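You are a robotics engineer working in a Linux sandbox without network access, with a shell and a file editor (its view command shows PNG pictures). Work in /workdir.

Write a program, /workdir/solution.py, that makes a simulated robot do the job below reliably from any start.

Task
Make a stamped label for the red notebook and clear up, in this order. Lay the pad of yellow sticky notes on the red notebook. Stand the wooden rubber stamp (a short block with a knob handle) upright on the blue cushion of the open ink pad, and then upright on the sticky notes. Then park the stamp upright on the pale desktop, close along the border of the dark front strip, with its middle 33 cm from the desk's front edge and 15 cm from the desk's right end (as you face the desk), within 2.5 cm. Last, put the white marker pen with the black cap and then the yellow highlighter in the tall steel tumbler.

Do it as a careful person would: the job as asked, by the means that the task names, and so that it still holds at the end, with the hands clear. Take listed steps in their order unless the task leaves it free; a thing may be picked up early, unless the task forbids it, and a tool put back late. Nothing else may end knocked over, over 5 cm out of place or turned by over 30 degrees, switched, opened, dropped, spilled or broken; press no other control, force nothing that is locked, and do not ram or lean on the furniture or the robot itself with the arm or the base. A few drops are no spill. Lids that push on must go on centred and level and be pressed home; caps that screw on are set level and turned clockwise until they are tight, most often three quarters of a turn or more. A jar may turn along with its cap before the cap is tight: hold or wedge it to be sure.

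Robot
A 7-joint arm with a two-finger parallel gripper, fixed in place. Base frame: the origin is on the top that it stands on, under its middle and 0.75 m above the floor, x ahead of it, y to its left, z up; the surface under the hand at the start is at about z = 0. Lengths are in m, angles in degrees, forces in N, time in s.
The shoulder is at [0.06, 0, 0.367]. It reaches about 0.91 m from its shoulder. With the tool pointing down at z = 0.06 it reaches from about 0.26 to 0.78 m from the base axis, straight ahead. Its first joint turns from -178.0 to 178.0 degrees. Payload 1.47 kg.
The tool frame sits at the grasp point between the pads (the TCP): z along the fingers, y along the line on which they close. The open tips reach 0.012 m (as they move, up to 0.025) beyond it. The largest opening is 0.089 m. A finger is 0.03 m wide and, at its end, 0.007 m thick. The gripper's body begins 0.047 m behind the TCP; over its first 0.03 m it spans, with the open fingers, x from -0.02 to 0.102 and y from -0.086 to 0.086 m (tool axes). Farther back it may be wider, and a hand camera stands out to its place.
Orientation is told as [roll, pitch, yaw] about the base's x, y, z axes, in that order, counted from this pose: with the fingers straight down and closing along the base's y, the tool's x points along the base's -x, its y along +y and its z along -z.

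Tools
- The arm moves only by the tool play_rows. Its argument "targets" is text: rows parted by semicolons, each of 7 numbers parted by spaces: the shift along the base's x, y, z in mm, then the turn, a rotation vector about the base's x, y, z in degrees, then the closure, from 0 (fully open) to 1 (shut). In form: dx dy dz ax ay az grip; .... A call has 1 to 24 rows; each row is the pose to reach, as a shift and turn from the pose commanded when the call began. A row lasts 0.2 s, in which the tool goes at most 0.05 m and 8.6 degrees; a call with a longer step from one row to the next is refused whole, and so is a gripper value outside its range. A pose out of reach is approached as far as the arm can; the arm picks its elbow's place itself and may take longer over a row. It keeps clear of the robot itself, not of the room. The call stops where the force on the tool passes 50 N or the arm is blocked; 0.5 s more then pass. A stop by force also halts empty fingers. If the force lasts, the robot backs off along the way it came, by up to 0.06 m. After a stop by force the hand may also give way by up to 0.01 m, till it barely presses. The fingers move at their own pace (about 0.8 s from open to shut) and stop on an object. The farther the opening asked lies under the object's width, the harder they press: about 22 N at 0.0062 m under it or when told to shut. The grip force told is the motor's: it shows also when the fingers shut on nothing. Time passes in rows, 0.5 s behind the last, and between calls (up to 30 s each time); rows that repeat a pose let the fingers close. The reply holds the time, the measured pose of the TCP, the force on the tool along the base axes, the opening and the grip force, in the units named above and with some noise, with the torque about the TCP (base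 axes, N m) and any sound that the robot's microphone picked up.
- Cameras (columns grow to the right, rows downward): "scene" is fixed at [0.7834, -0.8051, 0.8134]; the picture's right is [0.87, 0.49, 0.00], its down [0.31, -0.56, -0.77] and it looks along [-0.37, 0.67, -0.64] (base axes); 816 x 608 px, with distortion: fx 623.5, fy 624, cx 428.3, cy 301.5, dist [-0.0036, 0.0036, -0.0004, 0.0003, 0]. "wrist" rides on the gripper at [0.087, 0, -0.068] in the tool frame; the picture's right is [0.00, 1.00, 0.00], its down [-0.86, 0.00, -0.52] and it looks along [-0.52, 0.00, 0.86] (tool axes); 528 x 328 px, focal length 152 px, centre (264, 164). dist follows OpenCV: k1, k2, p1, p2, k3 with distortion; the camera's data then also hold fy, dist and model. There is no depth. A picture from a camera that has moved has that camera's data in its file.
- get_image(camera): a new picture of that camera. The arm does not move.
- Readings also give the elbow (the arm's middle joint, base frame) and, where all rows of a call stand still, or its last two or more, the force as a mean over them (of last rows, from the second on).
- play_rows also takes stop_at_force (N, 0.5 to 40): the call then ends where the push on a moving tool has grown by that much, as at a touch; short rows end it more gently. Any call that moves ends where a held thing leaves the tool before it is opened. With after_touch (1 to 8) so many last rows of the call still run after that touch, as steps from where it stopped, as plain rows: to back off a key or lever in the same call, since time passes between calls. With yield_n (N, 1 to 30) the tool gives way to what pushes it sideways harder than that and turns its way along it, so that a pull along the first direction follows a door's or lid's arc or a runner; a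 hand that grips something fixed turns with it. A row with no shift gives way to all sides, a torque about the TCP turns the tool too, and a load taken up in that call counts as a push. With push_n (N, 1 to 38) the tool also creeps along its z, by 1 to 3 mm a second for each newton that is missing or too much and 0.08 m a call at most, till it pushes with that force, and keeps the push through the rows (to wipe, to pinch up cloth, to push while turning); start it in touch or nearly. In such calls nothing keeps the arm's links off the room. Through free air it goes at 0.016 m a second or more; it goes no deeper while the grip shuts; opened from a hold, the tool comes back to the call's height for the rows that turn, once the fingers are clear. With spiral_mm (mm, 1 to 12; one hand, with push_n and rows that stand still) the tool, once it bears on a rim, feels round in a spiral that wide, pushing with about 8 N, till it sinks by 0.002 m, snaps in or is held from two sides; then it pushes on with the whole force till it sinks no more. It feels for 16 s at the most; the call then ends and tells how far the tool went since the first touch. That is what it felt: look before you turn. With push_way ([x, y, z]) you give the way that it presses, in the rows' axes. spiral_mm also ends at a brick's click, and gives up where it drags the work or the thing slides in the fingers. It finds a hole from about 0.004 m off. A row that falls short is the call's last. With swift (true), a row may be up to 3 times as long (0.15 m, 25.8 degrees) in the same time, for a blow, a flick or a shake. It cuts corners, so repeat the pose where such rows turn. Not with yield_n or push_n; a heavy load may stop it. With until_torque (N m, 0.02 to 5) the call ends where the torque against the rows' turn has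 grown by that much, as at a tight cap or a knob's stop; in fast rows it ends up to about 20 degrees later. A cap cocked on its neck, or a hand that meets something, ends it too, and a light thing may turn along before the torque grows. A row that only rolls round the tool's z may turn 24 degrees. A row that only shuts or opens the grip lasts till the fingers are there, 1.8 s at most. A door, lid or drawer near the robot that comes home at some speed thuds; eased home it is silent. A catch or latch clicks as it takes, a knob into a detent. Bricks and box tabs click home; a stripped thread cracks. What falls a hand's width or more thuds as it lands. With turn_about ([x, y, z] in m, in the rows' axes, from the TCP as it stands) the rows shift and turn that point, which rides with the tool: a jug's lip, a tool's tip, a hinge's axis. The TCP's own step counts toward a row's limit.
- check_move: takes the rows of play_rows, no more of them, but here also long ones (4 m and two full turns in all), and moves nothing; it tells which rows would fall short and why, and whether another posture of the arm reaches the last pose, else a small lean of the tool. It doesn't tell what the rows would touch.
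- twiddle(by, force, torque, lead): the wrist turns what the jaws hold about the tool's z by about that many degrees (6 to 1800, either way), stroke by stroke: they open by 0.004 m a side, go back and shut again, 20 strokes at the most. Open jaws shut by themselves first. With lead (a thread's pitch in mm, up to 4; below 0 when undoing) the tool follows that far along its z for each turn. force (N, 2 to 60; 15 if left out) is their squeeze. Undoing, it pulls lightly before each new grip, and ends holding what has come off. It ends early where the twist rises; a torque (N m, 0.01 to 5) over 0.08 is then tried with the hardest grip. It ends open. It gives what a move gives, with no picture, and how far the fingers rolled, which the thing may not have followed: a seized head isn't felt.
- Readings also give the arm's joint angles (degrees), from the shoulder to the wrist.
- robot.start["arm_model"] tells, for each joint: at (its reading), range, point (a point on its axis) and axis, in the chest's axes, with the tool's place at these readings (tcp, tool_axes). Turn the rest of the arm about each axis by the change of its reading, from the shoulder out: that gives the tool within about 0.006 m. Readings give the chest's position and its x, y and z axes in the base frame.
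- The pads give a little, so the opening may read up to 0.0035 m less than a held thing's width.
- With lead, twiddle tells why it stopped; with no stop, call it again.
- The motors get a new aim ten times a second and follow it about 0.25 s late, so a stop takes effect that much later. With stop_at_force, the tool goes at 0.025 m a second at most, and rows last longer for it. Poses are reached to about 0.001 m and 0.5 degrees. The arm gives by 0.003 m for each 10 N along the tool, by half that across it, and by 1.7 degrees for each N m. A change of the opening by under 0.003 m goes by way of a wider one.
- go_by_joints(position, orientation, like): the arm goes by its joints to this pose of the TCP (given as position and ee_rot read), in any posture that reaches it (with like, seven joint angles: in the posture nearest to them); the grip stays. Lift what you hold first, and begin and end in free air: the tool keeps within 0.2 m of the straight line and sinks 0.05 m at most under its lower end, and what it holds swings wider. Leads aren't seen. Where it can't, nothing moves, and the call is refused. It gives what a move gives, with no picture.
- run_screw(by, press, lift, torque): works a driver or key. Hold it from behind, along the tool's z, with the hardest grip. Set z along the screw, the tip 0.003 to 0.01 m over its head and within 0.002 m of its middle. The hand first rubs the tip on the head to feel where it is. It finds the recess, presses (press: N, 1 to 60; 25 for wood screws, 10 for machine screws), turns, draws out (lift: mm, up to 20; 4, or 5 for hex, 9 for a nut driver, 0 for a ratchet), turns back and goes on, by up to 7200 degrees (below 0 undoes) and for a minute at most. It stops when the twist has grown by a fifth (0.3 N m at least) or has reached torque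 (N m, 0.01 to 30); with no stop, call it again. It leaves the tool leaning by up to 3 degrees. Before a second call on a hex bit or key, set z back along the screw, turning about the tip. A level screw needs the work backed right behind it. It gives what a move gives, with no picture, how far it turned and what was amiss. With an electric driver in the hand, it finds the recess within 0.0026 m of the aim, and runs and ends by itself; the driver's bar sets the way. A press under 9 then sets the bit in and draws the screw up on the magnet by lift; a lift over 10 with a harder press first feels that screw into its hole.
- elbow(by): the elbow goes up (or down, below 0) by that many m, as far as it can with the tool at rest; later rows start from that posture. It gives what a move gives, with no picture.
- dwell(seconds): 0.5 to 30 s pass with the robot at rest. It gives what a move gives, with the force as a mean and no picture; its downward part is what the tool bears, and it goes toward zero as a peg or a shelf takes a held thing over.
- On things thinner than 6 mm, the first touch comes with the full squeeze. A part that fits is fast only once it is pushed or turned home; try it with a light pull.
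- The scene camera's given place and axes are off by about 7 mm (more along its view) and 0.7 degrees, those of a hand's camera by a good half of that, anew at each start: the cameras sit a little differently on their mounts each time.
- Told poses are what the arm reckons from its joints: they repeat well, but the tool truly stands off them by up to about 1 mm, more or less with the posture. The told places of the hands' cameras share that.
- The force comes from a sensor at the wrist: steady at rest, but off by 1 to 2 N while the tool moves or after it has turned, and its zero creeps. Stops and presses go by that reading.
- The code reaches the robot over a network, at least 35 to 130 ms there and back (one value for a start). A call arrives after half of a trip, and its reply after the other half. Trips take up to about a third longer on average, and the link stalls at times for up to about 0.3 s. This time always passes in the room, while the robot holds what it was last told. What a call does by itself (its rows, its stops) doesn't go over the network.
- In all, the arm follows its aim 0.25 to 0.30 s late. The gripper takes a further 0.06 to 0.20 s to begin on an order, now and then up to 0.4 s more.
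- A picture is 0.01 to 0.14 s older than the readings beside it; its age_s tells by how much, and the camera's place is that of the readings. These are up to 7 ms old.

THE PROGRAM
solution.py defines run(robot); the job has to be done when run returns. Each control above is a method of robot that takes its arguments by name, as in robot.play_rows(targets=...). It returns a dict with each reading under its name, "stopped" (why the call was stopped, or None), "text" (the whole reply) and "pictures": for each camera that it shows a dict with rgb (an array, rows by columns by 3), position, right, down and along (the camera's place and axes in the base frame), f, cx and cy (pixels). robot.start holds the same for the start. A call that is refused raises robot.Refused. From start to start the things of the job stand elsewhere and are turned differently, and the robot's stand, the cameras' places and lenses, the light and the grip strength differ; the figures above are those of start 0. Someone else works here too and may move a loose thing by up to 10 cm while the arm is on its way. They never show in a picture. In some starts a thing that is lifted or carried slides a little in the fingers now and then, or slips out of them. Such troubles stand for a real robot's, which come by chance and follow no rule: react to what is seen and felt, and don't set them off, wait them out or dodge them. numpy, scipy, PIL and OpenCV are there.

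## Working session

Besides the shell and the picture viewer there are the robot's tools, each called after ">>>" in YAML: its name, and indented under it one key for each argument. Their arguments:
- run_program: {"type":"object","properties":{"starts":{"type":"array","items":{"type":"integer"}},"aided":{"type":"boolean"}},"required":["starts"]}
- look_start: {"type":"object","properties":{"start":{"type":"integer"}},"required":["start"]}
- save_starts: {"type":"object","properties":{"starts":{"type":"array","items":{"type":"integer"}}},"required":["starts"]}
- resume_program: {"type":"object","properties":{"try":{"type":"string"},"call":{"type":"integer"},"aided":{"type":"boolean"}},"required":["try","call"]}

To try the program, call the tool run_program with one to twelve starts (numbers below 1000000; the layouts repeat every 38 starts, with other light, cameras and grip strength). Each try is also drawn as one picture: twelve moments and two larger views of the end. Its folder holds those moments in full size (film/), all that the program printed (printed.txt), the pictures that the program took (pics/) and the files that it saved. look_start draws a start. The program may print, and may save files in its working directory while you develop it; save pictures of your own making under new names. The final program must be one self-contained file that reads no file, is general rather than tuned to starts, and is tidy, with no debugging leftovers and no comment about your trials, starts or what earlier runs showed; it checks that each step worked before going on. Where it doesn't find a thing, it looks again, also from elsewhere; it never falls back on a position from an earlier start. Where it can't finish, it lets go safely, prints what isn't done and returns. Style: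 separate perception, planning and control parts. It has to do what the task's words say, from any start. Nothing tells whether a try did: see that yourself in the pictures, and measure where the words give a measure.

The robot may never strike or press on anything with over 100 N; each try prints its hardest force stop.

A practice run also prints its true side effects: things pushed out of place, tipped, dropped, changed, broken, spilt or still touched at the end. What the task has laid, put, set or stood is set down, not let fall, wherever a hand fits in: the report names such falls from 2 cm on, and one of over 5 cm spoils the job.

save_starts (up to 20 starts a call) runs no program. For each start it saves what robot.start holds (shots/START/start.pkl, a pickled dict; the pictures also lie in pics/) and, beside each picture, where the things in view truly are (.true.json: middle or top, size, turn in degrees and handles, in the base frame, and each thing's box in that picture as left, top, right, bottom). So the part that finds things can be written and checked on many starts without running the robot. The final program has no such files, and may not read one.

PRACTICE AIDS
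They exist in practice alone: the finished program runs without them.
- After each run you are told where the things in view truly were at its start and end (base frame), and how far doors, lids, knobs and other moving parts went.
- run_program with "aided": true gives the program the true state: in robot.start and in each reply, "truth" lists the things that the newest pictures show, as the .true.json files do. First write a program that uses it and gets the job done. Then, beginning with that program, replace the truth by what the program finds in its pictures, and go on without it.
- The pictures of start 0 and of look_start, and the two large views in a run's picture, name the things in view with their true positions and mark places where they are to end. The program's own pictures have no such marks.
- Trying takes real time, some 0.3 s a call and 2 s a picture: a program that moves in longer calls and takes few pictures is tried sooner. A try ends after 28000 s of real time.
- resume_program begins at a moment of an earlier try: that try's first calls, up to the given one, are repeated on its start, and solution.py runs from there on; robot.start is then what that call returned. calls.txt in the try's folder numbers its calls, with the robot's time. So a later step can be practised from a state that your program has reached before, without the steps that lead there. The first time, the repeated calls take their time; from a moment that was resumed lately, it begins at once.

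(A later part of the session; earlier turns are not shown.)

```bash
cd /workdir; cat src/e_job.py
```

```text
# =============================================================================
# The job
# =============================================================================

class Worker:
    """Moves, looks and handles things, checking each of its actions."""

    TRIES = 6
    TOUCH = 3.0
    BOTH = ("wrist", "scene")
    # Azimuth from the desk's long axis, reach, height, tilt and roll of the tool for looking over the desk.
    OVERVIEWS = [(deg(azimuth), reach, height, deg(tilt), deg(roll)) for azimuth, reach, height, tilt, roll in (
        (7, 0.42, 0.30, 15, -50), (-43, 0.42, 0.30, 15, 0), (-10, 0.68, 0.24, 25, 0),
        (-22, 0.66, 0.22, 30, 0), (10, 0.6, 0.22, 20, 0), (0, 0.3, 0.22, -10, 0),
        (-40, 0.26, 0.22, -10, 0), (-80, 0.3, 0.22, 0, 0), (-20, 0.46, 0.22, 10, 0))]
    FIRST_OVERVIEWS = 3

    def __init__(self, robot):
        self.arm = Arm(robot.start)
        self.control = Controller(robot, self.arm)
        self.world = World(self.arm)
        self.planner = TransferPlanner(self.arm, self.world)
        self.first_views = [self.view(camera, picture) for camera, picture in robot.start["pictures"].items()]

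    # Moving

    @property
    def load(self):
        return Load(self.control.opening, self.world.held, self.world.in_hand)

    def check_hold(self):
        name = self.world.held
        if name and self.control.opening < 0.5 * HELD_WIDTH[name]:
            self.world.release(self.control.tool)
            self.control.set_opening(OPEN_WIDTH[name])
            raise Trouble(f"the {name} slipped out of the fingers")

    def expect(self, arrived):
        self.check_hold()
        if not arrived:
            raise Trouble(f"a move ended early ({self.control.readings['stopped'] or 'short of its aim'})")

    def go(self, joints):
        """Goes to a posture if there is a free way to it; tells whether there is."""
        route = self.planner.route(self.control.joints, joints, self.load, self.planner.obstacles())
        for posture in route or ():
            self.expect(self.control.follow(posture))
        return bool(route)

    def go_to_any(self, postures):
        return any(self.go(joints) for joints in postures[:3])

    def withdraw(self):
        """Draws the hand back from whatever it is close to."""
        control, prisms = self.control, self.planner.obstacles()
        if (self.planner.gaps(control.joints, self.load, prisms) < Planner.TRAVEL_GAPS).any():
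            shifts = self.planner.lifts(control.tool) if self.world.held else self.planner.retreats(control.tool)
            way = self.planner.way_out(control.joints, shifts, self.load, prisms)
            if way:
                control.slide(shifted(control.aim, way[0]), touch=4 * self.TOUCH)

    # Looking

    def view(self, camera, picture=None):
        control = self.control
        return self.world.view(camera, picture or control.picture(camera), control.joints, control.tool, control.opening)

    def look(self, *sought, cameras=BOTH):
        """Takes pictures and updates what is known; returns the names of the things seen."""
        return self.world.observe([self.view(camera) for camera in cameras], sought)

    def glance(self, name):
        """Looks for a thing with the wrist camera; returns the view if the thing is seen in it."""
        view = self.view("wrist")
        return view if name in self.world.observe([view], [name]) else None

    def tour(self, overviews, along=None):
        """Visits places for looking over the desk and yields the views from each."""
        along = yaw_of(self.world.desk.frame) if along is None else along
        for azimuth, *rest in overviews:
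            if self.go_to_any(self.planner.overview(along + azimuth, *rest, self.load)):
                yield [self.view(camera) for camera in self.BOTH]

    def survey(self):
        """Finds the desk's edges and all the things."""
        world, views = self.world, self.first_views
        self.control.set_opening(0.01)
        glances = self.tour([(azimuth, 0.4, 0.4, deg(15), 0) for azimuth in deg([0, -50, 50])], along=0)
        for more in itertools.chain([[]], glances):
            views += more
            world.desk = Desk.find(views)
            if world.desk:
                break
        else:
            raise Trouble("the desk's dark strip isn't to be seen")
        for more in self.tour(self.OVERVIEWS[:self.FIRST_OVERVIEWS]):
            views += more
        for more in itertools.chain([[]], self.tour(self.OVERVIEWS[self.FIRST_OVERVIEWS:])):
            views += more
            world.survey(views)
            if world.desk.measure([view for view in views if view.source == "wrist"]) and len(world.places()) == len(SIZE):
                return

    def look_down_at(self, name, height):
        """Looks at a thing from above, following it if it lies elsewhere; returns the wrist's view if it is seen."""
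        for _ in range(3):
            place = self.world.places()[name]
            if not self.go_to_any(self.planner.lookouts(place[:3, 3] + SIZE[name][2] * Z, self.load, height)):
                break
            view = self.glance(name)
            if not view:
                self.look(name, cameras=["scene"])
            elif name == STAMP and self.has_moved(name, place, 0.012, deg(40)):
                self.look(name)
            if not self.has_moved(name, place, 0.012 if name == TUMBLER else 0.04, np.pi):
                return view
        return None

    def find(self, name):
        """Looks for a thing where it was, then all over the desk; returns a view of it from above."""
        view = name in self.world.places() and (self.look_down_at(name, 0.2) or self.look_down_at(name, 0.32))
        for views in () if view else self.tour(self.OVERVIEWS):
            view = self.world.locate(views, name) and self.look_down_at(name, 0.2)
            if view:
                break
        if not view:
            self.world.false_places[name].clear()
            raise Trouble(f"the {name} isn't to be seen")
        return view

    def has_moved(self, name, before, distance, angle):
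        shift, spin = pose_gap(before, self.world.places()[name])
        return shift > distance or (spin > angle and name != TUMBLER)

    # Handling

    def pull_nearer(self, name):
        """Draws a thing into easier reach with the fingertips on its top."""
        self.control.set_opening(0)
        for station in itertools.islice(self.planner.pulls(name), 3):
            planned = self.world.places()[name]
            if self.go(station.entry_joints):
                self.glance(name)
                if not self.has_moved(name, planned, 0.008, np.pi):
                    self.expect(self.control.slide(station.tool @ pose(-0.012 * Z)))
                    self.control.slide(station.tool @ pose(0.003 * Z), step=0.0015, touch=self.TOUCH)
                    self.control.wipe((station.exit - station.tool)[:3, 3], 2 * self.TOUCH)
                    self.expect(self.control.slide(shifted(self.control.aim, 0.04 * Z)))
                return
        self.world.forget(name)
        raise Trouble(f"the {name} is out of reach")

    def picks(self, name, goal, shunned):
        """Stations for taking a thing, with their costs: first those that suit its goal, then those for a new grip."""
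        def is_new(transfer):
            return all(shift > 0.006 or angle > deg(8) for shift, angle in (pose_gap(transfer[0].tool, tool) for tool in shunned))

        asides = [] if name == NOTES else self.planner.asides(name, self.world.places()[name])
        for target in [goal] + asides:
            for pick, _, cost in itertools.islice(filter(is_new, self.planner.transfers(name, target)), 8):
                yield pick, cost

    def approach(self, name, goal, shunned):
        """Brings the open hand near a thing; returns the station for taking it, or None if it needs another try."""
        planned = self.world.places()[name]
        for pick, cost in self.picks(name, goal, shunned):
            if name == NOTES and cost > 4 and any(self.planner.pulls(name)):
                break
            self.control.set_opening(pick.entry_opening)
            if self.go(pick.entry_joints):
                if not self.glance(name):
                    self.find(name)
                    if self.has_moved(name, planned, 0.012, deg(10)) or not self.go(pick.entry_joints):
                        return None
                if self.has_moved(name, planned, 0.012, deg(10)):
                    return None
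                return pick.following(planned, self.world.places()[name], turning=name != STAMP or planned[2, 2] < 0.7)
        self.pull_nearer(name)
        self.find(name)
        return None

    def grasp(self, name, pick):
        """Closes in on a thing and grips it; backs off and tells so if it isn't between the fingers."""
        control, seen = self.control, self.world.places()[name]
        self.expect(control.slide(pick.entry))
        if control.slide(pick.tool, touch=2 * self.TOUCH):
            self.glance(name)
            if not self.has_moved(name, seen, 0.006, deg(10)):
                control.set_opening(0)
                if abs(control.opening - pick.exit_opening) < 0.006:
                    return True
                control.set_opening(pick.entry_opening)
        self.expect(control.slide(pick.entry))
        self.find(name)
        return False

    def take(self, name, goal):
        """Takes a thing in such a way that it can be put at its goal."""
        failed = []
        for _ in range(self.TRIES):
            pick = self.approach(name, goal, failed)
            if pick and self.grasp(name, pick):
                self.world.take(name, self.control.tool, pick.exit_opening)
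                self.expect(self.control.slide(pick.exit))
                self.glance(name)
                return
            failed += [pick.tool] if pick else []
        self.world.forget(name)
        raise Trouble(f"the {name} couldn't be taken")

    def bring(self, goal):
        """Carries the held thing to just above its goal and lines it up by sight; returns the station there."""
        control, looked = self.control, False
        for _ in range(self.TRIES):
            for station in itertools.islice(self.planner.puts(self.load, goal, control.joints, steady=looked), 4):
                distance, angle = pose_gap(control.tool, station.entry)
                if looked and distance < 0.025 and angle < deg(16):
                    self.expect(control.slide(station.entry))
                    return station
                if self.go(station.entry_joints):
                    break
            else:
                raise Trouble(f"there is no way to put down the {self.world.held}")
            looked = True
            if goal.base not in self.look(goal.base) and goal.base:
                planned = self.world.places()[goal.base]
                self.find(goal.base)
                looked = not self.has_moved(goal.base, planned, 0.008, np.pi) and self.go(station.entry_joints)
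        raise Trouble(f"the {self.world.held} couldn't be lined up")

    def let_go(self, retreat):
        self.control.set_opening(self.load.loosened().opening)
        self.world.release(self.control.tool)
        self.expect(self.control.slide(shifted(self.control.aim, retreat)))

    def set_down(self, goal):
        """Lowers the held thing at its goal till it touches, and lets go."""
        station = self.bring(goal)
        self.expect(self.control.slide(shifted(station.tool, 0.012 * Z), touch=2 * self.TOUCH))
        self.control.slide(shifted(station.tool, -0.012 * Z), step=0.0015, touch=self.TOUCH)
        self.check_hold()
        self.let_go((station.exit - station.tool)[:3, 3])

    def can_put(self, goal):
        """Tells whether the held thing is seen to be held in a way that suits its goal."""
        return self.world.held in self.look() and any(self.planner.puts(self.load, goal, self.control.joints))

    def put_back(self):
        """Frees the hand: sets the held thing down on a free part of the desk, or else right below."""
        for goal in self.planner.asides(self.world.held, self.world.taken_from):
            try:
                return self.set_down(goal)
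            except Trouble:
                if not self.world.held:
                    return
        self.control.slide(shifted(self.control.aim, -self.control.aim[2, 3] * Z), step=0.004, touch=self.TOUCH)
        self.let_go(0.06 * Z)


class Job(Worker):
    """The task's steps in their order."""

    ATTEMPTS = 10

    def __init__(self, robot):
        super().__init__(robot)
        self.empty_looks = {}

    def place(self, name, goal):
        """Puts a thing on its spot and sees that it is there."""
        if self.world.held != name:
            if goal.base and goal.base not in self.world.places():
                self.find(goal.base)
            self.find(name)
            self.take(name, goal)
        self.set_down(goal)
        if not self.glance(name):
            self.find(name)
        if not goal.holds(self.world.places(), name):
            raise Trouble(f"the {name} isn't where it should be")

    def is_stowed(self, name):
        """Looks into the tumbler; tells whether it has come to hold a pen since the pen was first taken."""
        world = self.world
        self.control.set_opening(OPEN_WIDTH[name])
        view = self.find(TUMBLER)
        inside = world.tumbler_inside(view)
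        if name in world.handled and world.lies_on_rim(view, name):
            return False
        if name in world.handled and changed_share(self.empty_looks.setdefault(name, inside), inside) > 0.04:
            world.stowed.add(name)
        self.empty_looks[name] = inside
        return name in world.stowed

    def insert(self, goal):
        """Lowers the held pen into the tumbler and lets go; if it doesn't go in, lifts it again to try another side."""
        control, world, station = self.control, self.world, self.bring(goal)
        at_rim = shifted(station.tool, (goal.depth(station.tool @ world.in_hand) - 0.01) * Z)
        if control.slide(at_rim, step=0.004, touch=self.TOUCH):
            control.slide(station.tool, step=0.004, touch=self.TOUCH)
        self.check_hold()
        self.glance(world.held)
        if control.tool[2, 3] > station.tool[2, 3] + 0.025 or not goal.takes(world.places(), control.tool @ world.in_hand):
            goal.side += deg(110)
            self.expect(control.slide(station.entry))
            return False
        self.let_go((station.exit - station.tool)[:3, 3])
        return True

    def stow(self, name, goal):
        """Puts a pen into the tumbler and sees that it is there."""
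        if self.world.held != name:
            if self.is_stowed(name):
                return
            self.find(name)
            self.take(name, goal)
        if not any(self.insert(goal) for _ in range(4)):
            raise Trouble(f"the {name} meets something on its way into the tumbler")
        if not self.is_stowed(name):
            raise Trouble(f"the {name} isn't in the tumbler")

    def attempt(self, action, name, goal):
        """Tries a step several times; tells whether it worked."""
        for tries in range(self.ATTEMPTS):
            try:
                if tries:
                    self.withdraw()
                    if self.world.held and (tries % 2 == 0 or not self.can_put(goal)):
                        self.put_back()
                action(name, goal)
                return True
            except Trouble as trouble:
                print(f"Trouble: {trouble}.")
        return False

    def steps(self):
        """Each step as its words, its action, its thing and its goal."""
        def top(base):
            return pose(SIZE[base][2] * Z)

        side = self.arm.outward(self.world.places().get(TUMBLER, pose())[:3, 3])
        return [
            ("lay the sticky notes on the notebook", self.place, NOTES, Spot(NOTEBOOK, top(NOTEBOOK), 0.015, 0.04, np.pi / 2)),
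            ("stand the stamp on the ink pad", self.place, STAMP, Spot(CUSHION, top(CUSHION), 0.005, 0.015, np.pi, 1.0)),
            ("stand the stamp on the sticky notes", self.place, STAMP, Spot(NOTES, top(NOTES), 0.005, 0.018, np.pi / 2)),
            ("park the stamp", self.place, STAMP, Spot(None, self.world.desk.parking(), 0.006, 0.012, np.pi, 2.0)),
            ("put the marker pen in the tumbler", self.stow, MARKER, Inside(SIZE[MARKER][0], side, -0.007, 0.015)),
            ("put the highlighter in the tumbler", self.stow, HIGHLIGHTER, Inside(SIZE[HIGHLIGHTER][0], side + deg(130), 0.018, 0.017))]

    def work(self):
        """Does the steps; returns the words of those that aren't done."""
        self.survey()
        steps = self.steps()
        for k, (_, action, name, goal) in enumerate(steps):
            if not self.attempt(action, name, goal):
                return [words for words, *_ in steps[k:]]
        undone = []
        for words, action, name, goal in (steps[0], steps[3]):
            self.find(name)
            if not goal.holds(self.world.places(), name) and not self.attempt(action, name, goal):
                undone.append(words)
        return undone

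    def finish(self):
        """Leaves the hand empty and clear of the desk."""
        self.withdraw()
        if self.world.held:
            self.put_back()
        if self.world.desk:
            azimuth, *rest = self.OVERVIEWS[1]
            self.go_to_any(self.planner.overview(yaw_of(self.world.desk.frame) + azimuth, *rest, self.load))


def run(robot):
    job = Job(robot)
    for part in (job.work, job.finish):
        try:
            for words in part() or ():
                print(f"Not done: {words}.")
        except (Trouble, robot.Refused) as trouble:
            print(f"Not finished: {trouble}.")
```

```bash
cd /workdir; export OMP_NUM_THREADS=1 OPENBLAS_NUM_THREADS=1; python3 dev/chk.py 025_start112 | fold -w 400; cat runs/025_start112/printed.txt | head -30; ls runs/025_start112; cat tr.sh; cat src/b_world.py
```

```text
025_start112 | E#12:sti[-6,1,0] E#14:sti[-6,2,0] g E#27:not[2,-40,0] L [the sticky notes isn't where it should be] g E#46:not[2,-39,-1] E#49:not[2,-38,0] L | g E#71:ink[4,-33,0] E#74:ink[4,-33,0] L [the rubber stamp isn't where it should be] g E#93:ink[4,-31,0] E#93:rub[-3,-8,-17] E#96:ink[4,-32,0] E#96:rub[-3,-7,-18] L [the rubber stamp isn't where it should be] g E#116:ink[4,-31,0] E#116:rub[-3,
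-10,-16] E#119:ink[4,-30,0] E#119:rub[-3,-9,-16] L | g E#139:sti[-3,-32,0] L | g L | g E#183:ste[-1,-28,0] E#186:ste[-1,-28,0] TOUCH#188 E#193:ste[-1,-27,0] TOUCH#195 E#200:ste[-2,-27,0] moved:steel L moved:steel 0.460 | g E#228:ste[-3,-25,0] E#231:ste[-4,-24,0] TOUCH#233 E#238:ste[-4,-25,0] TOUCH#240 u1 E#248:ste[-2,-27,0] TOUCH#251 u2 E#259:ste[-2,-27,0] u1 L u1 E#268:ste[0,-28,0] u1 E#271:ste[0
,-28,0] 0.474 cpu 125 wall 1068
Trouble: the sticky notes isn't where it should be.
Trouble: the rubber stamp isn't where it should be.
Trouble: the rubber stamp isn't where it should be.
   MOVED steel tumbler [0.274 0.162 0.08 ] -132.0 -> [0.273 0.158 0.081] -133.0
   MOVED steel tumbler [0.273 0.158 0.081] -133.0 -> [0.274 0.162 0.08 ] -132.0
   MOVED marker pen [0.272 0.149 0.072] -57.0 -> [0.286 0.171 0.072] 20.0
calls.txt
film
film.png
log.pkl
pics
printed.txt
solution.py
states.pkl
trace.txt
#!/bin/sh
cd /workdir
# tr.sh run from to [m]: trace lines between two call numbers; m keeps the moves
awk -v a=$2 -v b=$3 '{ if (match($0,/^   #[0-9]+/)) n=substr($0,5,RLENGTH-4)+0; if (n>=a && n<=b) print }' runs/$1/trace.txt | grep -v REFUSED | { [ "$4" = m ] && cat || awk '!/^   #[0-9]+ (go_b|play)/ || /stopped|left|heard/'; } | sed 's/ seen [a-z]* |//; s/^ *//; s/, /,/g; s/: the force on the tool.*//' | cut -c1-175


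STANDING = np.array([0.03, 0.03, 0.0003, 0.003, 0.003, 0.4])
FALLEN = np.array([0.03, 0.03, 0.006, 0.1, 0.1, 0.4])
GRIPPED = np.array([0.002, 0.0005, 0.002, 0.01, 0.03, 0.01])
SLIDING = np.array([0.004, 0.0005, 0.004, 0.02, 0.3, 0.02])
NUDGED = np.array([0.008, 0.008, 0.001, 0.003, 0.003, 0.15])
RELEASED = np.array([0.002, 0.002, 0.001, 0.003, 0.003, 0.04])


class PoseFilter:
    """Kalman filter over the poses of things and the cameras' offsets from their told poses.

    The errors are small shifts and turns: a free thing's in the base's axes about its origin,
    a camera's in its told frame, and the held thing's, whose pose is kept relative to the tool,
    in the tool's axes about the point where the pads touch it.
    """

    MOUNT_SPREADS = {"wrist": (0.005, 0.008), "scene": (0.009, 0.014)}
    MODEL_ERROR = np.array([0.0006, 0.0006, 0.0006, 0.005, 0.005, 0.008])
    SURPRISE = 30.0

    def __init__(self):
        names = [*self.MOUNT_SPREADS, *SIZE]
        self.slots = {name: slice(6 * k, 6 * k + 6) for k, name in enumerate(names)}
        self.poses = {camera: np.eye(4) for camera in self.MOUNT_SPREADS}
        self.held = self.contact = None
        self.covariance = np.zeros((6 * len(names), 6 * len(names)))
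        self.doubt_all()

    def place(self, name, tool):
        return tool @ self.poses[name] if name == self.held else self.poses[name].copy()

    def hinge(self, name, place, tool):
        return tool @ pose(self.contact) if name == self.held else pose(place[:3, 3])

    def spread(self, name):
        return np.sqrt(np.diag(self.covariance)[self.slots[name]])

    def restart(self, name, start, spread):
        """Forgets what was known of a pose."""
        slot = self.slots[name]
        self.poses[name] = start.copy()
        self.covariance[slot] = self.covariance[:, slot] = 0
        self.covariance[slot, slot] = np.diag(spread ** 2)

    def doubt_all(self):
        """Keeps the poses as first guesses only."""
        for name, matrix in self.poses.items():
            self.restart(name, matrix, STANDING if name in SIZE else np.repeat(self.MOUNT_SPREADS[name], 3))

    def loosen(self, name, spread):
        self.covariance[self.slots[name], self.slots[name]] += np.diag(spread ** 2)

    def update(self, name, sighting):
        """Takes in a sighting, unless it is too far from what is known; tells whether it did."""
        view = sighting.view
        place = self.place(name, view.tool)
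        own = sighting.slopes(place, self.hinge(name, place, view.tool))
        slopes = np.zeros((len(own), len(self.covariance)))
        slopes[:, self.slots[name]] = own
        slopes[:, self.slots[view.source]] = -sighting.slopes(place, view.told)
        misses, free = sighting.misses(place), np.hstack([own, sighting.bias_slopes])
        roots = np.sqrt(sighting.weights + 1e-3)
        regular = free @ np.linalg.lstsq(free * roots[:, None], misses * roots, rcond=1e-5)[0]
        shared = np.column_stack([own * self.MODEL_ERROR, sighting.bias_slopes * (HALO_SPREAD, 0.5, 0.5),
                                  np.full(len(own), 0.5)])
        covariance = (slopes @ self.covariance @ slopes.T + shared @ shared.T
                      + np.diag((1 + (misses - regular) ** 2) / roots ** 2))
        if regular @ np.linalg.solve(covariance, regular) > self.SURPRISE:
            return False
        gain = np.linalg.solve(covariance, slopes @ self.covariance).T
        change = gain @ misses
        self.covariance -= gain @ covariance @ gain.T
        for name, matrix in self.poses.items():
            pivot = self.hinge(name, matrix, np.eye(4))[:3, 3] if name in SIZE else np.zeros(3)
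            self.poses[name] = nudged(matrix, change[self.slots[name]], pivot)
        return True


def disc(radius, spacing):
    """Points of a level grid within a radius of the origin."""
    steps = np.arange(-radius, radius, spacing)
    points = np.dstack([*np.meshgrid(steps, steps), np.zeros((len(steps),) * 2)]).reshape(-1, 3)
    return points[np.linalg.norm(points, axis=1) < radius]


def nearest_twin(name, place, other):
    """Of the poses in which a symmetric thing looks as at a place, the one most like another."""
    twins = [place @ turn(Z, angle) for angle in deg(np.arange(0, 360, SYMMETRY.get(name, 360)))]
    return min(twins, key=lambda twin: np.linalg.norm(twin - other))


def resting_poses(name):
    """The ways in which a thing may lie on a level top at the origin, in steps of its turn."""
    width = SIZE[name][1]
    rests = [(pose(width / 2 * Z) if name in PENS else pose(), SYMMETRY.get(name, 360))]
    if name == STAMP:
        rests += [(pose((0, KNOB_HEIGHT, KNOB_RADIUS)) @ turn(X, deg(90)), 360),
                  (pose((0.061, 0, 0.035)) @ turn(Y, deg(-108)), 360)]
    return [[turn(Z, angle) @ rest for angle in deg(np.arange(0, period, 10))] for rest, period in rests]


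def resting_way(name, place):
    """The resting pose that a thing would settle into from a pose, apart from its turn."""
    rests = [way[0] @ turn(Z, angle) for way in resting_poses(name) for angle in (0, np.pi)]
    return max(rests, key=lambda rest: rest[2, :3] @ place[2, :3])


class World:
    """What is known of the desk and the things on it."""

    ORDER = (NOTEBOOK, NOTES, CUSHION, HIGHLIGHTER, STAMP, TUMBLER, MARKER)
    LEAST_QUALITY, SURE_QUALITY = 0.45, 0.6

    def __init__(self, arm):
        self.arm, self.filter = arm, PoseFilter()
        self.desk, self.pale = None, {}
        self.stowed, self.handled = set(), set()
        self.false_places = {name: [] for name in SIZE}
        self.taking_tool = self.taken_from = None

    @property
    def held(self):
        return self.filter.held

    @property
    def in_hand(self):
        return self.filter.poses.get(self.held)

    def places(self):
        """Poses of the things that are known to be on the desk."""
        return {name: place.copy() for name, place in self.filter.poses.items()
                if name in SIZE and name != self.held and name not in self.stowed}

    def view(self, source, picture, joints, tool, opening):
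        frames = self.arm.frames(joints)
        spheres = [carried(frame, link) for frame, link in zip(frames, LINK_SPHERES)]
        view = View(source, picture, self.filter, tool, np.vstack(spheres + [carried(tool, hand_spheres(opening))]))
        if source in self.pale:
            view.maps = cue_maps(view.rgb / self.pale[source])
        return view

    def _known(self):
        return [name for name in self.ORDER if name in self.filter.poses and name not in self.stowed]

    def _bases(self, name):
        """The flat things on which a thing may lie."""
        return [base for base in (NOTEBOOK, CUSHION, NOTES) if name in HELD_WIDTH and base != name and base in self.places()]

    def _top(self, base, points, grown=0.0):
        """Height of a flat thing's top under some points; 0 beside it."""
        place = self.filter.poses[base]
        tops = [(0, np.divide(SIZE[base][:2], 2), SIZE[base][2])]
        if base == CUSHION:
            tops = [(0, CASE_HALF, SIZE[base][2]), (LID_OFFSET, CASE_HALF, LID_FLOOR)]
        local = apply(np.linalg.inv(place), points)[..., :2]
        return np.max([(np.abs(local - (0, offset)) < np.add(half, grown)).all(-1) * (place[2, 3] + height)
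                       for offset, half, height in tops], 0)

    def _ground(self, name, points, grown=0.0):
        """Height of what a thing would lie on at some points."""
        return np.max([np.zeros(len(points))] + [self._top(base, points, grown) for base in self._bases(name)], 0)

    def beneath(self, name):
        """The flat things on which a thing lies, wholly or in part."""
        places = self.places()
        if name not in places:
            return []
        points = carried(places[name], thing_spheres(name))[:, :3]
        return [base for base in self._bases(name) if (self._top(base, points) > 0).any()]

    def levelled(self, name, place):
        """A pose set level on what lies beneath it."""
        rest = resting_way(name, place)
        axis, height = 0 if rest[2, 2] > 0.5 else 2, self._ground(name, place[None, :3, 3])[0] + rest[2, 3]
        return level_pose(*place[:2, 3], height, bearing(place[:3, axis]) - bearing(rest[:3, axis])) @ pose(axes=rest[:3, :3])

    def _looseness(self, name, place):
        """How far a thing found at a place may be from lying or standing level."""
        if name == self.held:
            return SLIDING
        if name not in self.handled:
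            return STANDING
        if place[2, 3] > SIZE[TUMBLER][2]:
            return FALLEN
        points = carried(place, thing_spheres(name))[:, :3]
        low, high = self._ground(name, points).min(), self._ground(name, points, 0.005).max()
        return STANDING if high - low < 0.002 and abs(low - LID_FLOOR) > 0.002 else FALLEN

    def _fit(self, views, name, place):
        tool, height_doubt = views[0].tool, max(self.filter.spread(view.source)[2] for view in views)
        spread = np.hypot(self._looseness(name, place), height_doubt * (np.arange(6) == 2))
        others = [(other, self.filter.place(other, tool)) for other in self._known() if other != name]
        return fit(views, name, place, self.filter.hinge(name, place, tool), spread, others)

    def _guesses(self, view, name, around):
        """Poses that may suit a view: in the hand, around a pose, or anywhere on the desk."""
        if name == self.held:
            slides = np.array(list(itertools.product(np.arange(-0.018, 0.019, 0.006), [0], (-0.006, 0, 0.006, 0.012))))
            contact = self.filter.contact
            rests = [view.tool @ nudged(self.in_hand, np.append(np.zeros(3), angle * Y), contact)
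                     for angle in deg(np.arange(-90, 91, 3))]
            return sweep(view, name, rests, np.zeros((1, 3))) + sweep(view, name, rests, slides @ view.tool[:3, :3].T)
        centre, reach = (self.arm.shoulder, 1.0) if around is None else (around[:3, 3], 0.13)
        shifts = disc(reach, 0.012 if name == NOTEBOOK else 0.006) + centre * (1, 1, 0)
        local = self.desk.local(shifts)
        shifts = shifts[(self.desk.inset(shifts) > -0.02) & (local[:, 0] > -0.05) & (local[:, 1] < Desk.FREE_DEPTH + 0.1)]
        if name in self.handled:
            shifts[:, 2] = self._ground(name, shifts)
        ways, regions = resting_poses(name)[:None if name in self.handled else 1], [shifts]
        if name == HIGHLIGHTER and NOTES in self.places():
            on_yellow = self._top(NOTES, shifts, 0.012) > 0
            regions = [shifts[~on_yellow], shifts[on_yellow]]
        return [place for rests in ways for region in regions if len(region)
                for place in sweep(view, name, rests, region, on_desk=True)]

    def _appeal(self, match):
        """A match's merit, less a charge for how far it has the held thing slide between the pads or swing upwards."""
        if match.name != self.held or not match.sightings:
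            return match.merit
        in_hand, contact = np.linalg.inv(match.sightings[0].view.tool) @ match.place, self.filter.contact
        slide = np.linalg.norm(apply(in_hand @ np.linalg.inv(self.in_hand), contact[None]) - contact)
        rise = (self.taking_tool @ in_hand - self.taken_from)[2, 3]
        return match.merit - 6 * slide - 10 * max(rise - 0.005, 0)

    def _search(self, views, name, around=None):
        """The match that suits some views best."""
        matches = [self._fit([view], name, place) for view in views for place in self._guesses(view, name, around)]
        matches = [match for match in matches if all(pose_gap(match.place, place)[0] > 0.04 for place in self.false_places[name])]
        if len(views) > 1:
            matches = [self._fit(views, name, match.place) for match in sorted(matches, key=self._appeal)[-5:]]
        return max(matches, key=self._appeal, default=Match(name, around, []))

    def _confirm(self, matches):
        """Takes in those of some one-view matches that are clear and suit what is known; tells if the best did."""
        clear = sorted((match for match in matches if match.quality > self.LEAST_QUALITY), key=lambda match: -match.worth)
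        taken = [self.filter.update(match.name, *match.sightings) for match in clear]
        return bool(taken) and taken[0]

    def _adopt(self, views, name, place):
        """Starts a thing's pose anew."""
        looseness = self._looseness(name, place)
        start = np.linalg.inv(views[0].tool) @ place if name == self.held else place
        self.filter.restart(name, self.levelled(name, start) if looseness is STANDING else start, looseness)
        self._confirm([self._fit([view], name, place) for view in views])

    def _follow(self, views, name, sought):
        """Updates a thing's pose, looking round it if it isn't just where it was; tells whether it was seen."""
        place = self.filter.place(name, views[0].tool)
        matches = [self._fit([view], name, place) for view in views]
        usual = Match(name, place, [sighting for match in matches for sighting in match.sightings])
        if sought or (usual.quality < self.LEAST_QUALITY and usual.worth > 0.5):
            rival = self._search(views, name, place)
            tipped = name == STAMP and len(views) == 1 and abs(rival.place[2, 2] - place[2, 2]) > 0.5
            lead = 0.04 if sought and name != self.held and not tipped else 0.15
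            leads = rival.quality > usual.quality + lead and (rival.worth > 0.75 * usual.worth or usual.quality < 0.3)
            if (rival.quality > self.SURE_QUALITY and (leads or self._appeal(rival) > max(usual.merit, 0) + lead + 0.03)
                    and self._appeal(rival) > (0.3 if name == TUMBLER else 0.1 if sought else 0.15)):
                place = nearest_twin(name, rival.place, place)
                if not self._confirm([self._fit([view], name, place) for view in views]):
                    self._adopt(views, name, place)
                return True
        if self._confirm(matches):
            return True
        if sought and usual.quality > self.SURE_QUALITY and usual.worth > 0.4:
            self.filter.loosen(name, SLIDING if name == self.held else NUDGED)
            return self._confirm(matches)
        return False

    def survey(self, views):
        """Finds the things that aren't known yet, and the cameras' offsets, in views of the whole desk."""
        for source in self.filter.MOUNT_SPREADS:
            self.pale[source] = self.desk.pale([view for view in views if view.source == source])
        for view in views:
            view.maps = cue_maps(view.rgb / self.pale[view.source])
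        for name in self.ORDER:
            if name not in self.filter.poses:
                self.locate(views, name)
        for _ in range(2):
            matches = [self._fit([view], name, self.filter.poses[name]) for view in views for name in self._known()]
            self.filter.doubt_all()
            self._confirm(matches)

    def locate(self, views, name):
        """Looks for a thing all over the desk; tells whether it was found."""
        match = self._search(views, name)
        if match.merit > 0.15:
            self._adopt(views, name, match.place)
        return match.merit > 0.15

    def forget(self, name):
        """Drops a pose that may be an illusion; searches pass over it until the false places are cleared."""
        self.false_places[name].append(self.filter.poses.pop(name))

    def observe(self, views, sought=()):
        """Takes in views made at one pose of the arm; returns the names of the things seen in them."""
        for name in self._known():
            self.filter.loosen(name, 0.15 * (GRIPPED if name == self.held else RELEASED))
        return {name for name in self._known() if self._follow(views, name, name in sought or name == self.held)}

    def take(self, name, tool, width):
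        """The fingers have closed on a thing."""
        in_hand, contact = gripped(name, self.filter.poses[name], tool, width)
        self.filter.held, self.filter.contact = name, contact
        self.taking_tool, self.taken_from = tool, tool @ in_hand
        self.filter.restart(name, in_hand, GRIPPED)
        self.handled.add(name)
        self.false_places[name].clear()

    def release(self, tool):
        """The held thing has been set down level, or it has left the fingers."""
        name, place = self.held, tool @ self.in_hand
        self.filter.held = None
        self.filter.restart(name, self.levelled(name, place), RELEASED)

    def lies_on_rim(self, view, name):
        """Tells whether a pen is seen lying across the tumbler's rim, and notes its pose if so."""
        rim = self.filter.poses[TUMBLER][:3, 3] + SIZE[TUMBLER][2] * Z
        places = sweep(view, name, resting_poses(name)[0], rim + disc(SIZE[TUMBLER][0] / 2, 0.004))
        match = max((self._fit([view], name, place) for place in places), key=self._appeal, default=Match(name, rim, []))
        if match.merit > 0.2:
            self._adopt([view], name, match.place)
        return match.merit > 0.2

    def tumbler_inside(self, view):
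        """A map of the log colours within the tumbler's rim; nan outside it."""
        steps = np.linspace(-1, 1, 45) * (TUMBLER_BORE - 0.003)
        grid = np.dstack([*np.meshgrid(steps, steps), np.zeros((len(steps),) * 2)])
        pixels = view.project(self.filter.poses[TUMBLER][:3, 3] + SIZE[TUMBLER][2] * Z + grid).astype(np.float32)
        logs = np.log(cv2.remap(cv2.GaussianBlur(view.rgb, (0, 0), 0.8), pixels, None, cv2.INTER_LINEAR) + 15)
        return np.where(np.linalg.norm(grid, axis=-1, keepdims=True) <= steps[-1], logs, np.nan)


def changed_share(before, after):
    """The share of a map of log colours that has changed, apart from exposure and small shifts."""
    after = after - np.nanmedian(after - before)
    low = ndimage.minimum_filter(np.nan_to_num(before, nan=9), (5, 5, 1))
    high = ndimage.maximum_filter(np.nan_to_num(before, nan=0), (5, 5, 1))
    return (np.maximum(after - high, low - after).max(-1) > 0.15).sum() / np.isfinite(before[..., 0]).sum()
```

```bash
cd /workdir; cat src/b_percept.py
```

```text
# =============================================================================
# Perception
# =============================================================================

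RED, BLUE, YELLOW, WOOD, DARK, LIGHT, EDGE = range(7)
CUE_CHANNEL = np.array([0, 1, 2, 3, 4, 4, 4])
CUE_SIGN = np.array([1, 1, 1, 1, -1, 1, 1], np.float32)
CUE_FLOOR = np.array([0.3, 0.3, 0.3, 0.3, 0.1, 0.1, 0.1], np.float32)
CUE_FULL = np.array([0.45, 0.45, 0.45, 0.45, 0.22, 0.1, 0.15], np.float32)
USUAL_BIAS, HALO_SPREAD = np.array([0.5, 0, 0]), 0.8
FINEST_PIXEL = 0.0005


def cue_maps(rgb):
    """Per pixel: how red, blue, yellow and wood-coloured it is, and how bright (desktop = 1)."""
    logs = np.log(cv2.GaussianBlur(rgb, (0, 0), 0.7) + 0.06)
    r, y = logs[..., 0] - logs[..., 1], logs[..., 1] - logs[..., 2]
    orange = r - 0.45 * y
    colours = [(r - 1.2 * np.maximum(y, 0) - 0.1) / 0.35, (-y - 0.5 * r - 0.18) / 0.35,
               np.min([(y - 0.07) / 0.24, (-orange - 0.05) / 0.12, (r + 0.35) / 0.15], 0),
               np.min([(y - 0.07) / 0.16, (orange + 0.14) / 0.1, (0.27 - orange) / 0.1], 0)]
    return np.stack([*np.clip(colours, 0, 1), cv2.GaussianBlur(rgb.mean(-1), (0, 0), 0.5)])


def contrast(inner, outer, cues):
    """The step from inside to outside in the direction that a cue expects, and its strength (-1 to 1)."""
    step = np.where(cues == EDGE, np.maximum(outer - inner, 0.6 * (inner - outer)), CUE_SIGN[cues] * (inner - outer))
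    return step, np.clip(step / (inner + outer + CUE_FLOOR[cues]) / CUE_FULL[cues], -1, 1)


class Solid:
    """A convex part of a thing, with the cue that tells it from what is around it."""

    def __init__(self, cue, corners):
        self.cue, self.corners = cue, np.asarray(corners, float)
        self.planes = np.unique(ConvexHull(self.corners).equations.round(6), axis=0)

    @np.errstate(divide="ignore", invalid="ignore")
    def entry(self, eye, points, grown):
        """Where sight lines enter it, as a part of the way to their points; inf if they don't."""
        rates = (points - eye) @ self.planes[:, :3].T
        parts = (grown - self.planes[:, 3] - self.planes[:, :3] @ eye) / rates
        enter, leave = np.where(rates < 0, parts, 0).max(1), np.where(rates > 0, parts, np.inf).min(1)
        return np.where(enter < leave, enter, np.inf)

    def silhouette(self, eye):
        """Starts and ends of the edges that bound it as seen from an eye, clockwise."""
        rays = self.corners - eye
        along = unit(unit(rays).mean(0))
        right = unit(np.cross(along, (0.36, 0.48, 0.8)))
        flat = rays @ np.stack([right, np.cross(along, right)], 1) / (rays @ along)[:, None]
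        order = cv2.convexHull(flat.astype(np.float32), returnPoints=False)[:, 0]
        return self.corners[order], self.corners[np.roll(order, -1)]


def slab(cue, xs, ys, zs):
    return Solid(cue, list(itertools.product(xs, ys, zs)))


def turned(cue, profile, lying=False):
    """Solid of revolution from (height, radius) pairs, about z or, lying, about x."""
    corners = np.vstack([radius * heading(deg(np.arange(0, 360, 18))) + height * Z for height, radius in profile])
    return Solid(cue, np.roll(corners, 1, 1) if lying else corners)


PARTS = {
    NOTES: [slab(YELLOW, (-0.038, 0.038), (-0.038, 0.038), (0, 0.010)),
            slab(LIGHT, (-0.038, 0.038), (-0.038, 0.038), (0.0095, 0.010))],
    NOTEBOOK: [slab(RED, (-0.076, 0.076), (-0.106, 0.106), (0.011, 0.013))],
    CUSHION: [slab(BLUE, (-0.049, 0.049), (-0.030, 0.030), (0.013, 0.014)),
              slab(DARK, (-0.054, 0.054), (-0.036, 0.107), (0, 0.012))],
    STAMP: [turned(WOOD, [(0.046, 0.007), (0.056, 0.0125), (KNOB_HEIGHT, KNOB_RADIUS), (0.073, 0.013), (0.078, 0.009)]),
            turned(WOOD, [(BLOCK_HEIGHT, 0.007), (0.05, 0.007)]),
            slab(WOOD, (-0.030, 0.030), (-0.014, 0.014), (0.004, BLOCK_HEIGHT))],
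    MARKER: [turned(DARK, [(0.0195, 0.009), (0.0675, 0.0085)], True),
             turned(LIGHT, [(-0.06, 0.0085), (0.0195, 0.0085)], True),
             turned(DARK, [(-0.0675, 0.0075), (-0.06, 0.008)], True)],
    HIGHLIGHTER: [turned(YELLOW, [(-0.053, 0.0083), (0.055, 0.0085), (0.061, 0.005)], True),
                  turned(LIGHT, [(-0.061, 0.008), (-0.053, 0.0083)], True)],
    TUMBLER: [turned(EDGE, [(0, 0.032), (0.01, 0.0355), (0.16, 0.0365)])],
}
# One side of the stamp's block bears a white label, which may face up when the stamp lies.
LYING_STAMP = PARTS[STAMP][:2] + [Solid(EDGE, PARTS[STAMP][2].corners)]
STAND_PLATE = slab(EDGE, (-0.135, 0.135), (-0.13, 0.225), (0.07, 0.10))


@dataclass
class Outline:
    """Points on a thing's outline in its own frame, with outward normals, tangents and cues."""
    points: np.ndarray
    normals: np.ndarray
    tangents: np.ndarray
    cues: np.ndarray

    def __getitem__(self, chosen):
        return Outline(self.points[chosen], self.normals[chosen], self.tangents[chosen], self.cues[chosen])


def outline(name, place, eye, count=80):
    """About count points on the outlines of a thing's parts; short sides get more than their share."""
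    parts = LYING_STAMP if name == STAMP and place[2, 2] < 0.5 else PARTS[name]
    eye = (eye - place[:3, 3]) @ place[:3, :3]
    edges = [part.silhouette(eye) for part in parts]
    starts, ends = (np.vstack([edge[k] for edge in edges]) for k in (0, 1))
    owners = np.repeat(np.arange(len(edges)), [len(edge[0]) for edge in edges])
    spans = np.cross(unit(ends - eye), unit(starts - eye))
    lengths, normals = np.linalg.norm(spans, axis=1), unit(spans)
    shares = lengths / np.sqrt((normals @ normals.T > 0.8) @ lengths + 1e-9)
    along = np.interp((np.arange(count) + 0.5) / count, np.append(0, np.cumsum(shares)) / shares.sum(),
                      np.arange(len(shares) + 1))
    edge = along.astype(int)
    points = starts[edge] + (0.06 + 0.88 * (along - edge))[:, None] * (ends - starts)[edge]
    cues = np.array([part.cue for part in parts])[owners[edge]]
    shown = np.ones(count, bool)
    for k, part in enumerate(parts if len(edges) > 1 else ()):
        entry = part.entry(eye, points, -0.0004)
        shown &= (owners[edge] == k) | (entry > np.where((cues == part.cue) & (cues < DARK), 9, 1))
    return Outline(points, normals[edge], unit(ends - starts)[edge], cues)[shown]


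class View:
    """A picture with its camera's pose, the tool's pose and the robot's parts that may hide things."""

    def __init__(self, source, picture, pose_filter, tool, spheres):
        self.source, self.filter, self.tool = source, pose_filter, tool
        self.focal = np.array([picture["f"], picture.get("fy", picture["f"])], np.float32)
        self.centre = np.array([picture["cx"], picture["cy"]], np.float32)
        self.rgb = picture["rgb"].astype(np.float32)
        if picture.get("dist") is not None:
            matrix = np.array([[self.focal[0], 0, self.centre[0]], [0, self.focal[1], self.centre[1]], [0, 0, 1]])
            self.rgb = cv2.undistort(self.rgb, matrix, np.array(picture["dist"], float))
        axes = np.column_stack([picture["right"], picture["down"], picture["along"]])
        self.told = pose(picture["position"], Rotation.from_matrix(axes).as_matrix())
        self.spheres = spheres[np.linalg.norm(spheres[:, :3] - self.eye, axis=1) > spheres[:, 3] + 0.03]
        self.maps = None

    @property
    def camera(self):
        return self.told @ self.filter.poses[self.source]

    @property
    def eye(self):
        return self.camera[:3, 3]

    def blur(self, place):
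        """By how many pixels a place may show off, as the camera's pose isn't known exactly."""
        doubt = self.filter.spread(self.source)
        return np.hypot(0.7, 0.5 * self.focal[0] * (doubt[0] / np.linalg.norm(place[:3, 3] - self.eye) + doubt[3]))

    def pixels(self, points):
        """Where points in the camera's frame show."""
        depths = np.maximum(points[..., 2], 1e-4)
        return np.stack([points[..., k] / depths * self.focal[k] + self.centre[k] for k in (0, 1)], -1)

    def frames(self, pixels):
        return ((pixels > 2) & (pixels < np.array(self.rgb.shape[1::-1]) - 3)).all(-1)

    def project(self, points):
        return self.pixels((points - self.eye) @ self.camera[:3, :3])

    def sample(self, pixels, channels):
        """Values at pixels (m, n, 2), each of the n columns from its own channel."""
        height, width = self.maps.shape[1:]
        columns = np.clip(pixels[..., 0], 0, width - 1).astype(np.float32)
        rows = (np.clip(pixels[..., 1], 0, height - 1) + channels * height).astype(np.float32)
        return cv2.remap(self.maps.reshape(-1, width), columns, rows, cv2.INTER_LINEAR)

    def shows(self, points, others=()):
        """Which points (n, 3) are in the picture and not behind the robot or other things."""
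        shown = self.frames(self.project(points))
        rays, centres = points - self.eye, self.spheres[:, :3] - self.eye
        lengths = np.linalg.norm(rays, axis=1)[:, None]
        along = rays @ centres.T / lengths
        nearest = np.clip(along, 0, lengths + 0.003)
        misses = dot(centres, centres) - 2 * nearest * along + nearest ** 2
        shown &= (misses > (self.spheres[:, 3] + 0.002 + 1.5 * nearest / self.focal[0]) ** 2).all(1)
        shown &= STAND_PLATE.entry(self.eye, points, 0.003) > 1
        for name, place in others:
            inverse = np.linalg.inv(place)
            eye, local = apply(inverse, self.eye[None])[0], apply(inverse, points)
            for part in PARTS[name]:
                shown &= part.entry(eye, local, 0.002) > 1 - 0.008 / lengths[:, 0]
        return shown

    @cached_property
    def desktop_shown(self):
        """Per pixel: 0 where the robot hides the desktop's plane, else 1."""
        height, width = self.rgb.shape[:2]
        pixels = np.dstack(np.meshgrid(np.arange(3, width, 6), np.arange(3, height, 6)))
        rays = np.dstack([(pixels - self.centre) / self.focal, np.ones(pixels.shape[:2])]) @ self.camera[:3, :3].T
        points = self.eye + rays * self.eye[2] / np.maximum(-rays[..., 2:], 0.1)
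        shown = ndimage.binary_erosion(self.shows(points.reshape(-1, 3)).reshape(pixels.shape[:2]))
        return cv2.resize(shown.astype(np.uint8), (width, height), interpolation=cv2.INTER_NEAREST)

    @cached_property
    def _desktop_logs(self):
        return np.where(self.desktop_shown[..., None], np.log(self.rgb + 6), np.float32(np.nan))

    def colours(self, points):
        """Log colours at points (m, n, 3) on the desktop; nan where they aren't seen."""
        pixels = np.clip(self.project(points), -9, 9999).astype(np.float32)
        return cv2.remap(self._desktop_logs, pixels[..., 0], pixels[..., 1], cv2.INTER_LINEAR, borderValue=(np.nan,) * 3)


def nudged(place, change, pivot):
    """A pose after a small shift and a turn about a pivot, both in the parent's axes."""
    spin = cv2.Rodrigues(np.asarray(change[3:], float))[0]
    return pose(pivot + change[:3] + spin @ (place[:3, 3] - pivot), spin @ place[:3, :3])


@dataclass
class Sighting:
    """A thing's outline matched to the edges in one picture.

    The edges may be biased in three ways: colours bleed outwards, and the picture is shifted in u and v.
    """
    view: View
    points: np.ndarray
    directions: np.ndarray
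    bias_slopes: np.ndarray
    edges: np.ndarray
    weights: np.ndarray
    share: float
    pixel_size: float

    @property
    def quality(self):
        return self.weights.mean()

    @property
    def worth(self):
        """1 for a whole thing seen from close by, less for part of it or from afar."""
        return self.share / max(1.0, 500 * self.pixel_size)

    def misses(self, place, bias=USUAL_BIAS):
        """How far the edges lie outside the outline of a pose, in pixels."""
        return self.edges - self.bias_slopes @ bias - dot(self.view.project(apply(place, self.points)), self.directions)

    def slopes(self, place, hinge):
        """Change of the outline's pixels per shift along a frame's axes and per turn about them."""
        points, camera = apply(place, self.points), self.view.camera
        local = (points - camera[:3, 3]) @ camera[:3, :3]
        across = self.directions * self.view.focal / local[:, 2:]
        pull = np.column_stack([across, -dot(across, local[:, :2]) / local[:, 2]]) @ camera[:3, :3].T
        return np.hstack([pull @ hinge[:3, :3], np.cross(points - hinge[:3, 3], pull) @ hinge[:3, :3]])


@dataclass
class Match:
    """A thing's pose with the sightings that bear on it."""
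    name: str
    place: np.ndarray
    sightings: list

    @property
    def worth(self):
        return sum(sighting.worth for sighting in self.sightings)

    @property
    def quality(self):
        return sum(sighting.worth * sighting.quality for sighting in self.sightings) / max(self.worth, 1e-9)

    @property
    def merit(self):
        """Above 0 if the pictures speak for the pose."""
        return (self.quality - 0.4) * self.worth


def yellow_beyond_tip(view, place):
    """From 0 to 1; it is high where the white ring under the highlighter's cap is mistaken for the pen's end."""
    tip, further = view.project(apply(place, np.outer((0.055, 0.061), X)))
    radius = view.focal[0] * SIZE[HIGHLIGHTER][1] / 2 / np.linalg.norm(place[:3, 3] - view.eye)
    return view.sample((further + np.outer((1.4, 1.9), radius * unit(further - tip)))[None], YELLOW).mean()


def match_edges(view, name, place, bias, reach, others):
    """Looks for an edge within reach (m) of each visible point of a thing's outline."""
    whole = outline(name, place, view.eye)
    line = whole[view.shows(apply(place, whole.points), others)]
    if len(line.points) < 12:
        return None
    pixels, ahead, beside = (view.project(apply(place, line.points + step))
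                             for step in (0, 1e-4 * line.tangents, reach * line.normals))
    tangents = unit(ahead - pixels)
    directions = np.column_stack([tangents[:, 1], -tangents[:, 0]])
    bias_slopes = np.column_stack([line.cues < DARK, directions])
    widths = np.clip(np.abs(dot(beside - pixels, directions)), 1.5, reach / FINEST_PIXEL)
    pixels = pixels + (bias_slopes @ bias)[:, None] * directions
    span = np.ceil(1.5 * widths.max()) + 2
    offsets = np.arange(-span, span + 0.1, 0.5)
    profile = np.mean([view.sample(pixels + offsets[:, None, None] * directions + side * tangents, CUE_CHANNEL[line.cues])
                       for side in (-1, 0, 1)], 0)
    steps, strengths = contrast(profile[:-6], profile[6:], line.cues)
    peaks = (steps[1:-1] >= steps[:-2]) & (steps[1:-1] >= steps[2:])
    offsets = offsets[4:-4]
    merits = peaks * np.clip(strengths[1:-1], 0, 1) * np.exp(-0.5 * (offsets[:, None] / widths) ** 2)
    best, each = (merits * (1 + 0.2 * steps[1:-1] / (np.abs(steps).max(0) + 1e-6))).argmax(0), np.arange(len(pixels))
    before, peak, after = (steps[best + k, each] for k in range(3))
    found = offsets[best] + 0.25 * np.clip((after - before) / (2 * peak - before - after + 1e-6), -1, 1)
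    sight, share = place[:3, 3] - view.eye, len(pixels) / len(whole.points)
    if name in PENS:
        share *= min(1.0, 2 * np.linalg.norm(np.cross(unit(sight), place[:3, 0])))
    weights = merits[best, each]
    if name == HIGHLIGHTER:
        weights[line.points[:, 0] > 0.05] *= 1 - 0.95 * yellow_beyond_tip(view, place)
    return Sighting(view, line.points, directions, bias_slopes, dot(pixels, directions) + found, weights,
                    share, np.linalg.norm(sight) / view.focal[0])


def fit(views, name, start, hinge, spread, others):
    """Draws a thing's pose to the edges near its outline; it may shift and turn in a hinge frame by a spread."""
    bias_spreads = [np.append(HALO_SPREAD, [view.blur(start)] * 2) for view in views]
    stiffness = np.concatenate([spread, *bias_spreads]) ** -2.0
    change, place = np.zeros(len(stiffness)), start
    biases = change[6:].reshape(-1, 3)
    for reach, rounds in ((0.006, 3), (0.004, 2), (0.003, 2), (0.002, 0)):
        sightings = {k: match_edges(view, name, place, USUAL_BIAS + biases[k], reach, others) for k, view in enumerate(views)}
        sightings = {k: sighting for k, sighting in sightings.items() if sighting}
        if not sightings:
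            break
        for _ in range(rounds):
            normal, pull = np.diag(stiffness), -stiffness * change
            for k, sighting in sightings.items():
                misses = sighting.misses(place, USUAL_BIAS + biases[k])
                slopes = np.hstack([sighting.slopes(place, hinge), np.kron(np.eye(len(views))[k], sighting.bias_slopes)])
                weights = 0.4 * sighting.weights / (max(1.0, 0.7 * reach / sighting.pixel_size) ** 2 + misses ** 2)
                normal, pull = normal + slopes.T * weights @ slopes, pull + slopes.T @ (weights * misses)
            change += np.linalg.solve(normal, pull)
            place = nudged(start, (change[:6].reshape(2, 3) @ hinge[:3, :3].T).ravel(), hinge[:3, 3])
    return Match(name, place, list(sightings.values()))


def sweep(view, name, rests, shifts, on_desk=False, count=3):
    """The poses, of some rests each moved by some shifts, whose outlines suit a picture best."""
    body = PARTS[name][0]
    middles = apply(np.array(rests), body.corners.mean(0)[None]).mean(0) + shifts
    around = np.vstack([np.zeros(3), *(part * SIZE[name][0] * heading(deg(np.arange(0, 360, step)))
                                       for part, step in ((0.2, 45), (0.36, 15))[:1 + (name in PENS)])])
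    pixels = view.project(middles[:, None] + around)
    useful = view.frames(pixels) & (np.linalg.norm(middles - view.eye, axis=1) < 0.004 * view.focal[0])[:, None]
    if body.cue < DARK:
        useful &= view.sample(pixels, body.cue) > 0.5
    useful = useful.sum(1) > 1
    groups = np.unique(np.round(unit(middles[useful] - view.eye) / 0.5), axis=0, return_inverse=True)[1]
    found, inverse = [], np.linalg.inv(view.camera)
    for group in np.unique(groups):
        spots = shifts[useful][groups == group]
        moves = (spots @ inverse[:3, :3].T).astype(np.float32)[:, None]
        for rest in rests:
            line = outline(name, shifted(rest, spots.mean(0)), view.eye, 36)
            sides = [apply(inverse @ rest, line.points + side * line.normals).astype(np.float32) for side in (-0.005, 0.005)]
            pixels = [view.pixels(moves + side) for side in sides]
            scores = contrast(*(view.sample(side, CUE_CHANNEL[line.cues]) for side in pixels), line.cues)[1] - 0.2
            if on_desk:
                scores *= cv2.remap(view.desktop_shown, pixels[0], None, cv2.INTER_NEAREST)
            scores = scores.mean(1)
            found.append((scores.max(), shifted(rest, spots[scores.argmax()])))
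    chosen = []
    for score, place in sorted(found, key=lambda pair: -pair[0]):
        if score <= 0 or len(chosen) == count:
            break
        if all(shift > 0.015 or angle > deg(25) for shift, angle in (pose_gap(place, other) for other in chosen)):
            chosen.append(place)
    return chosen
```

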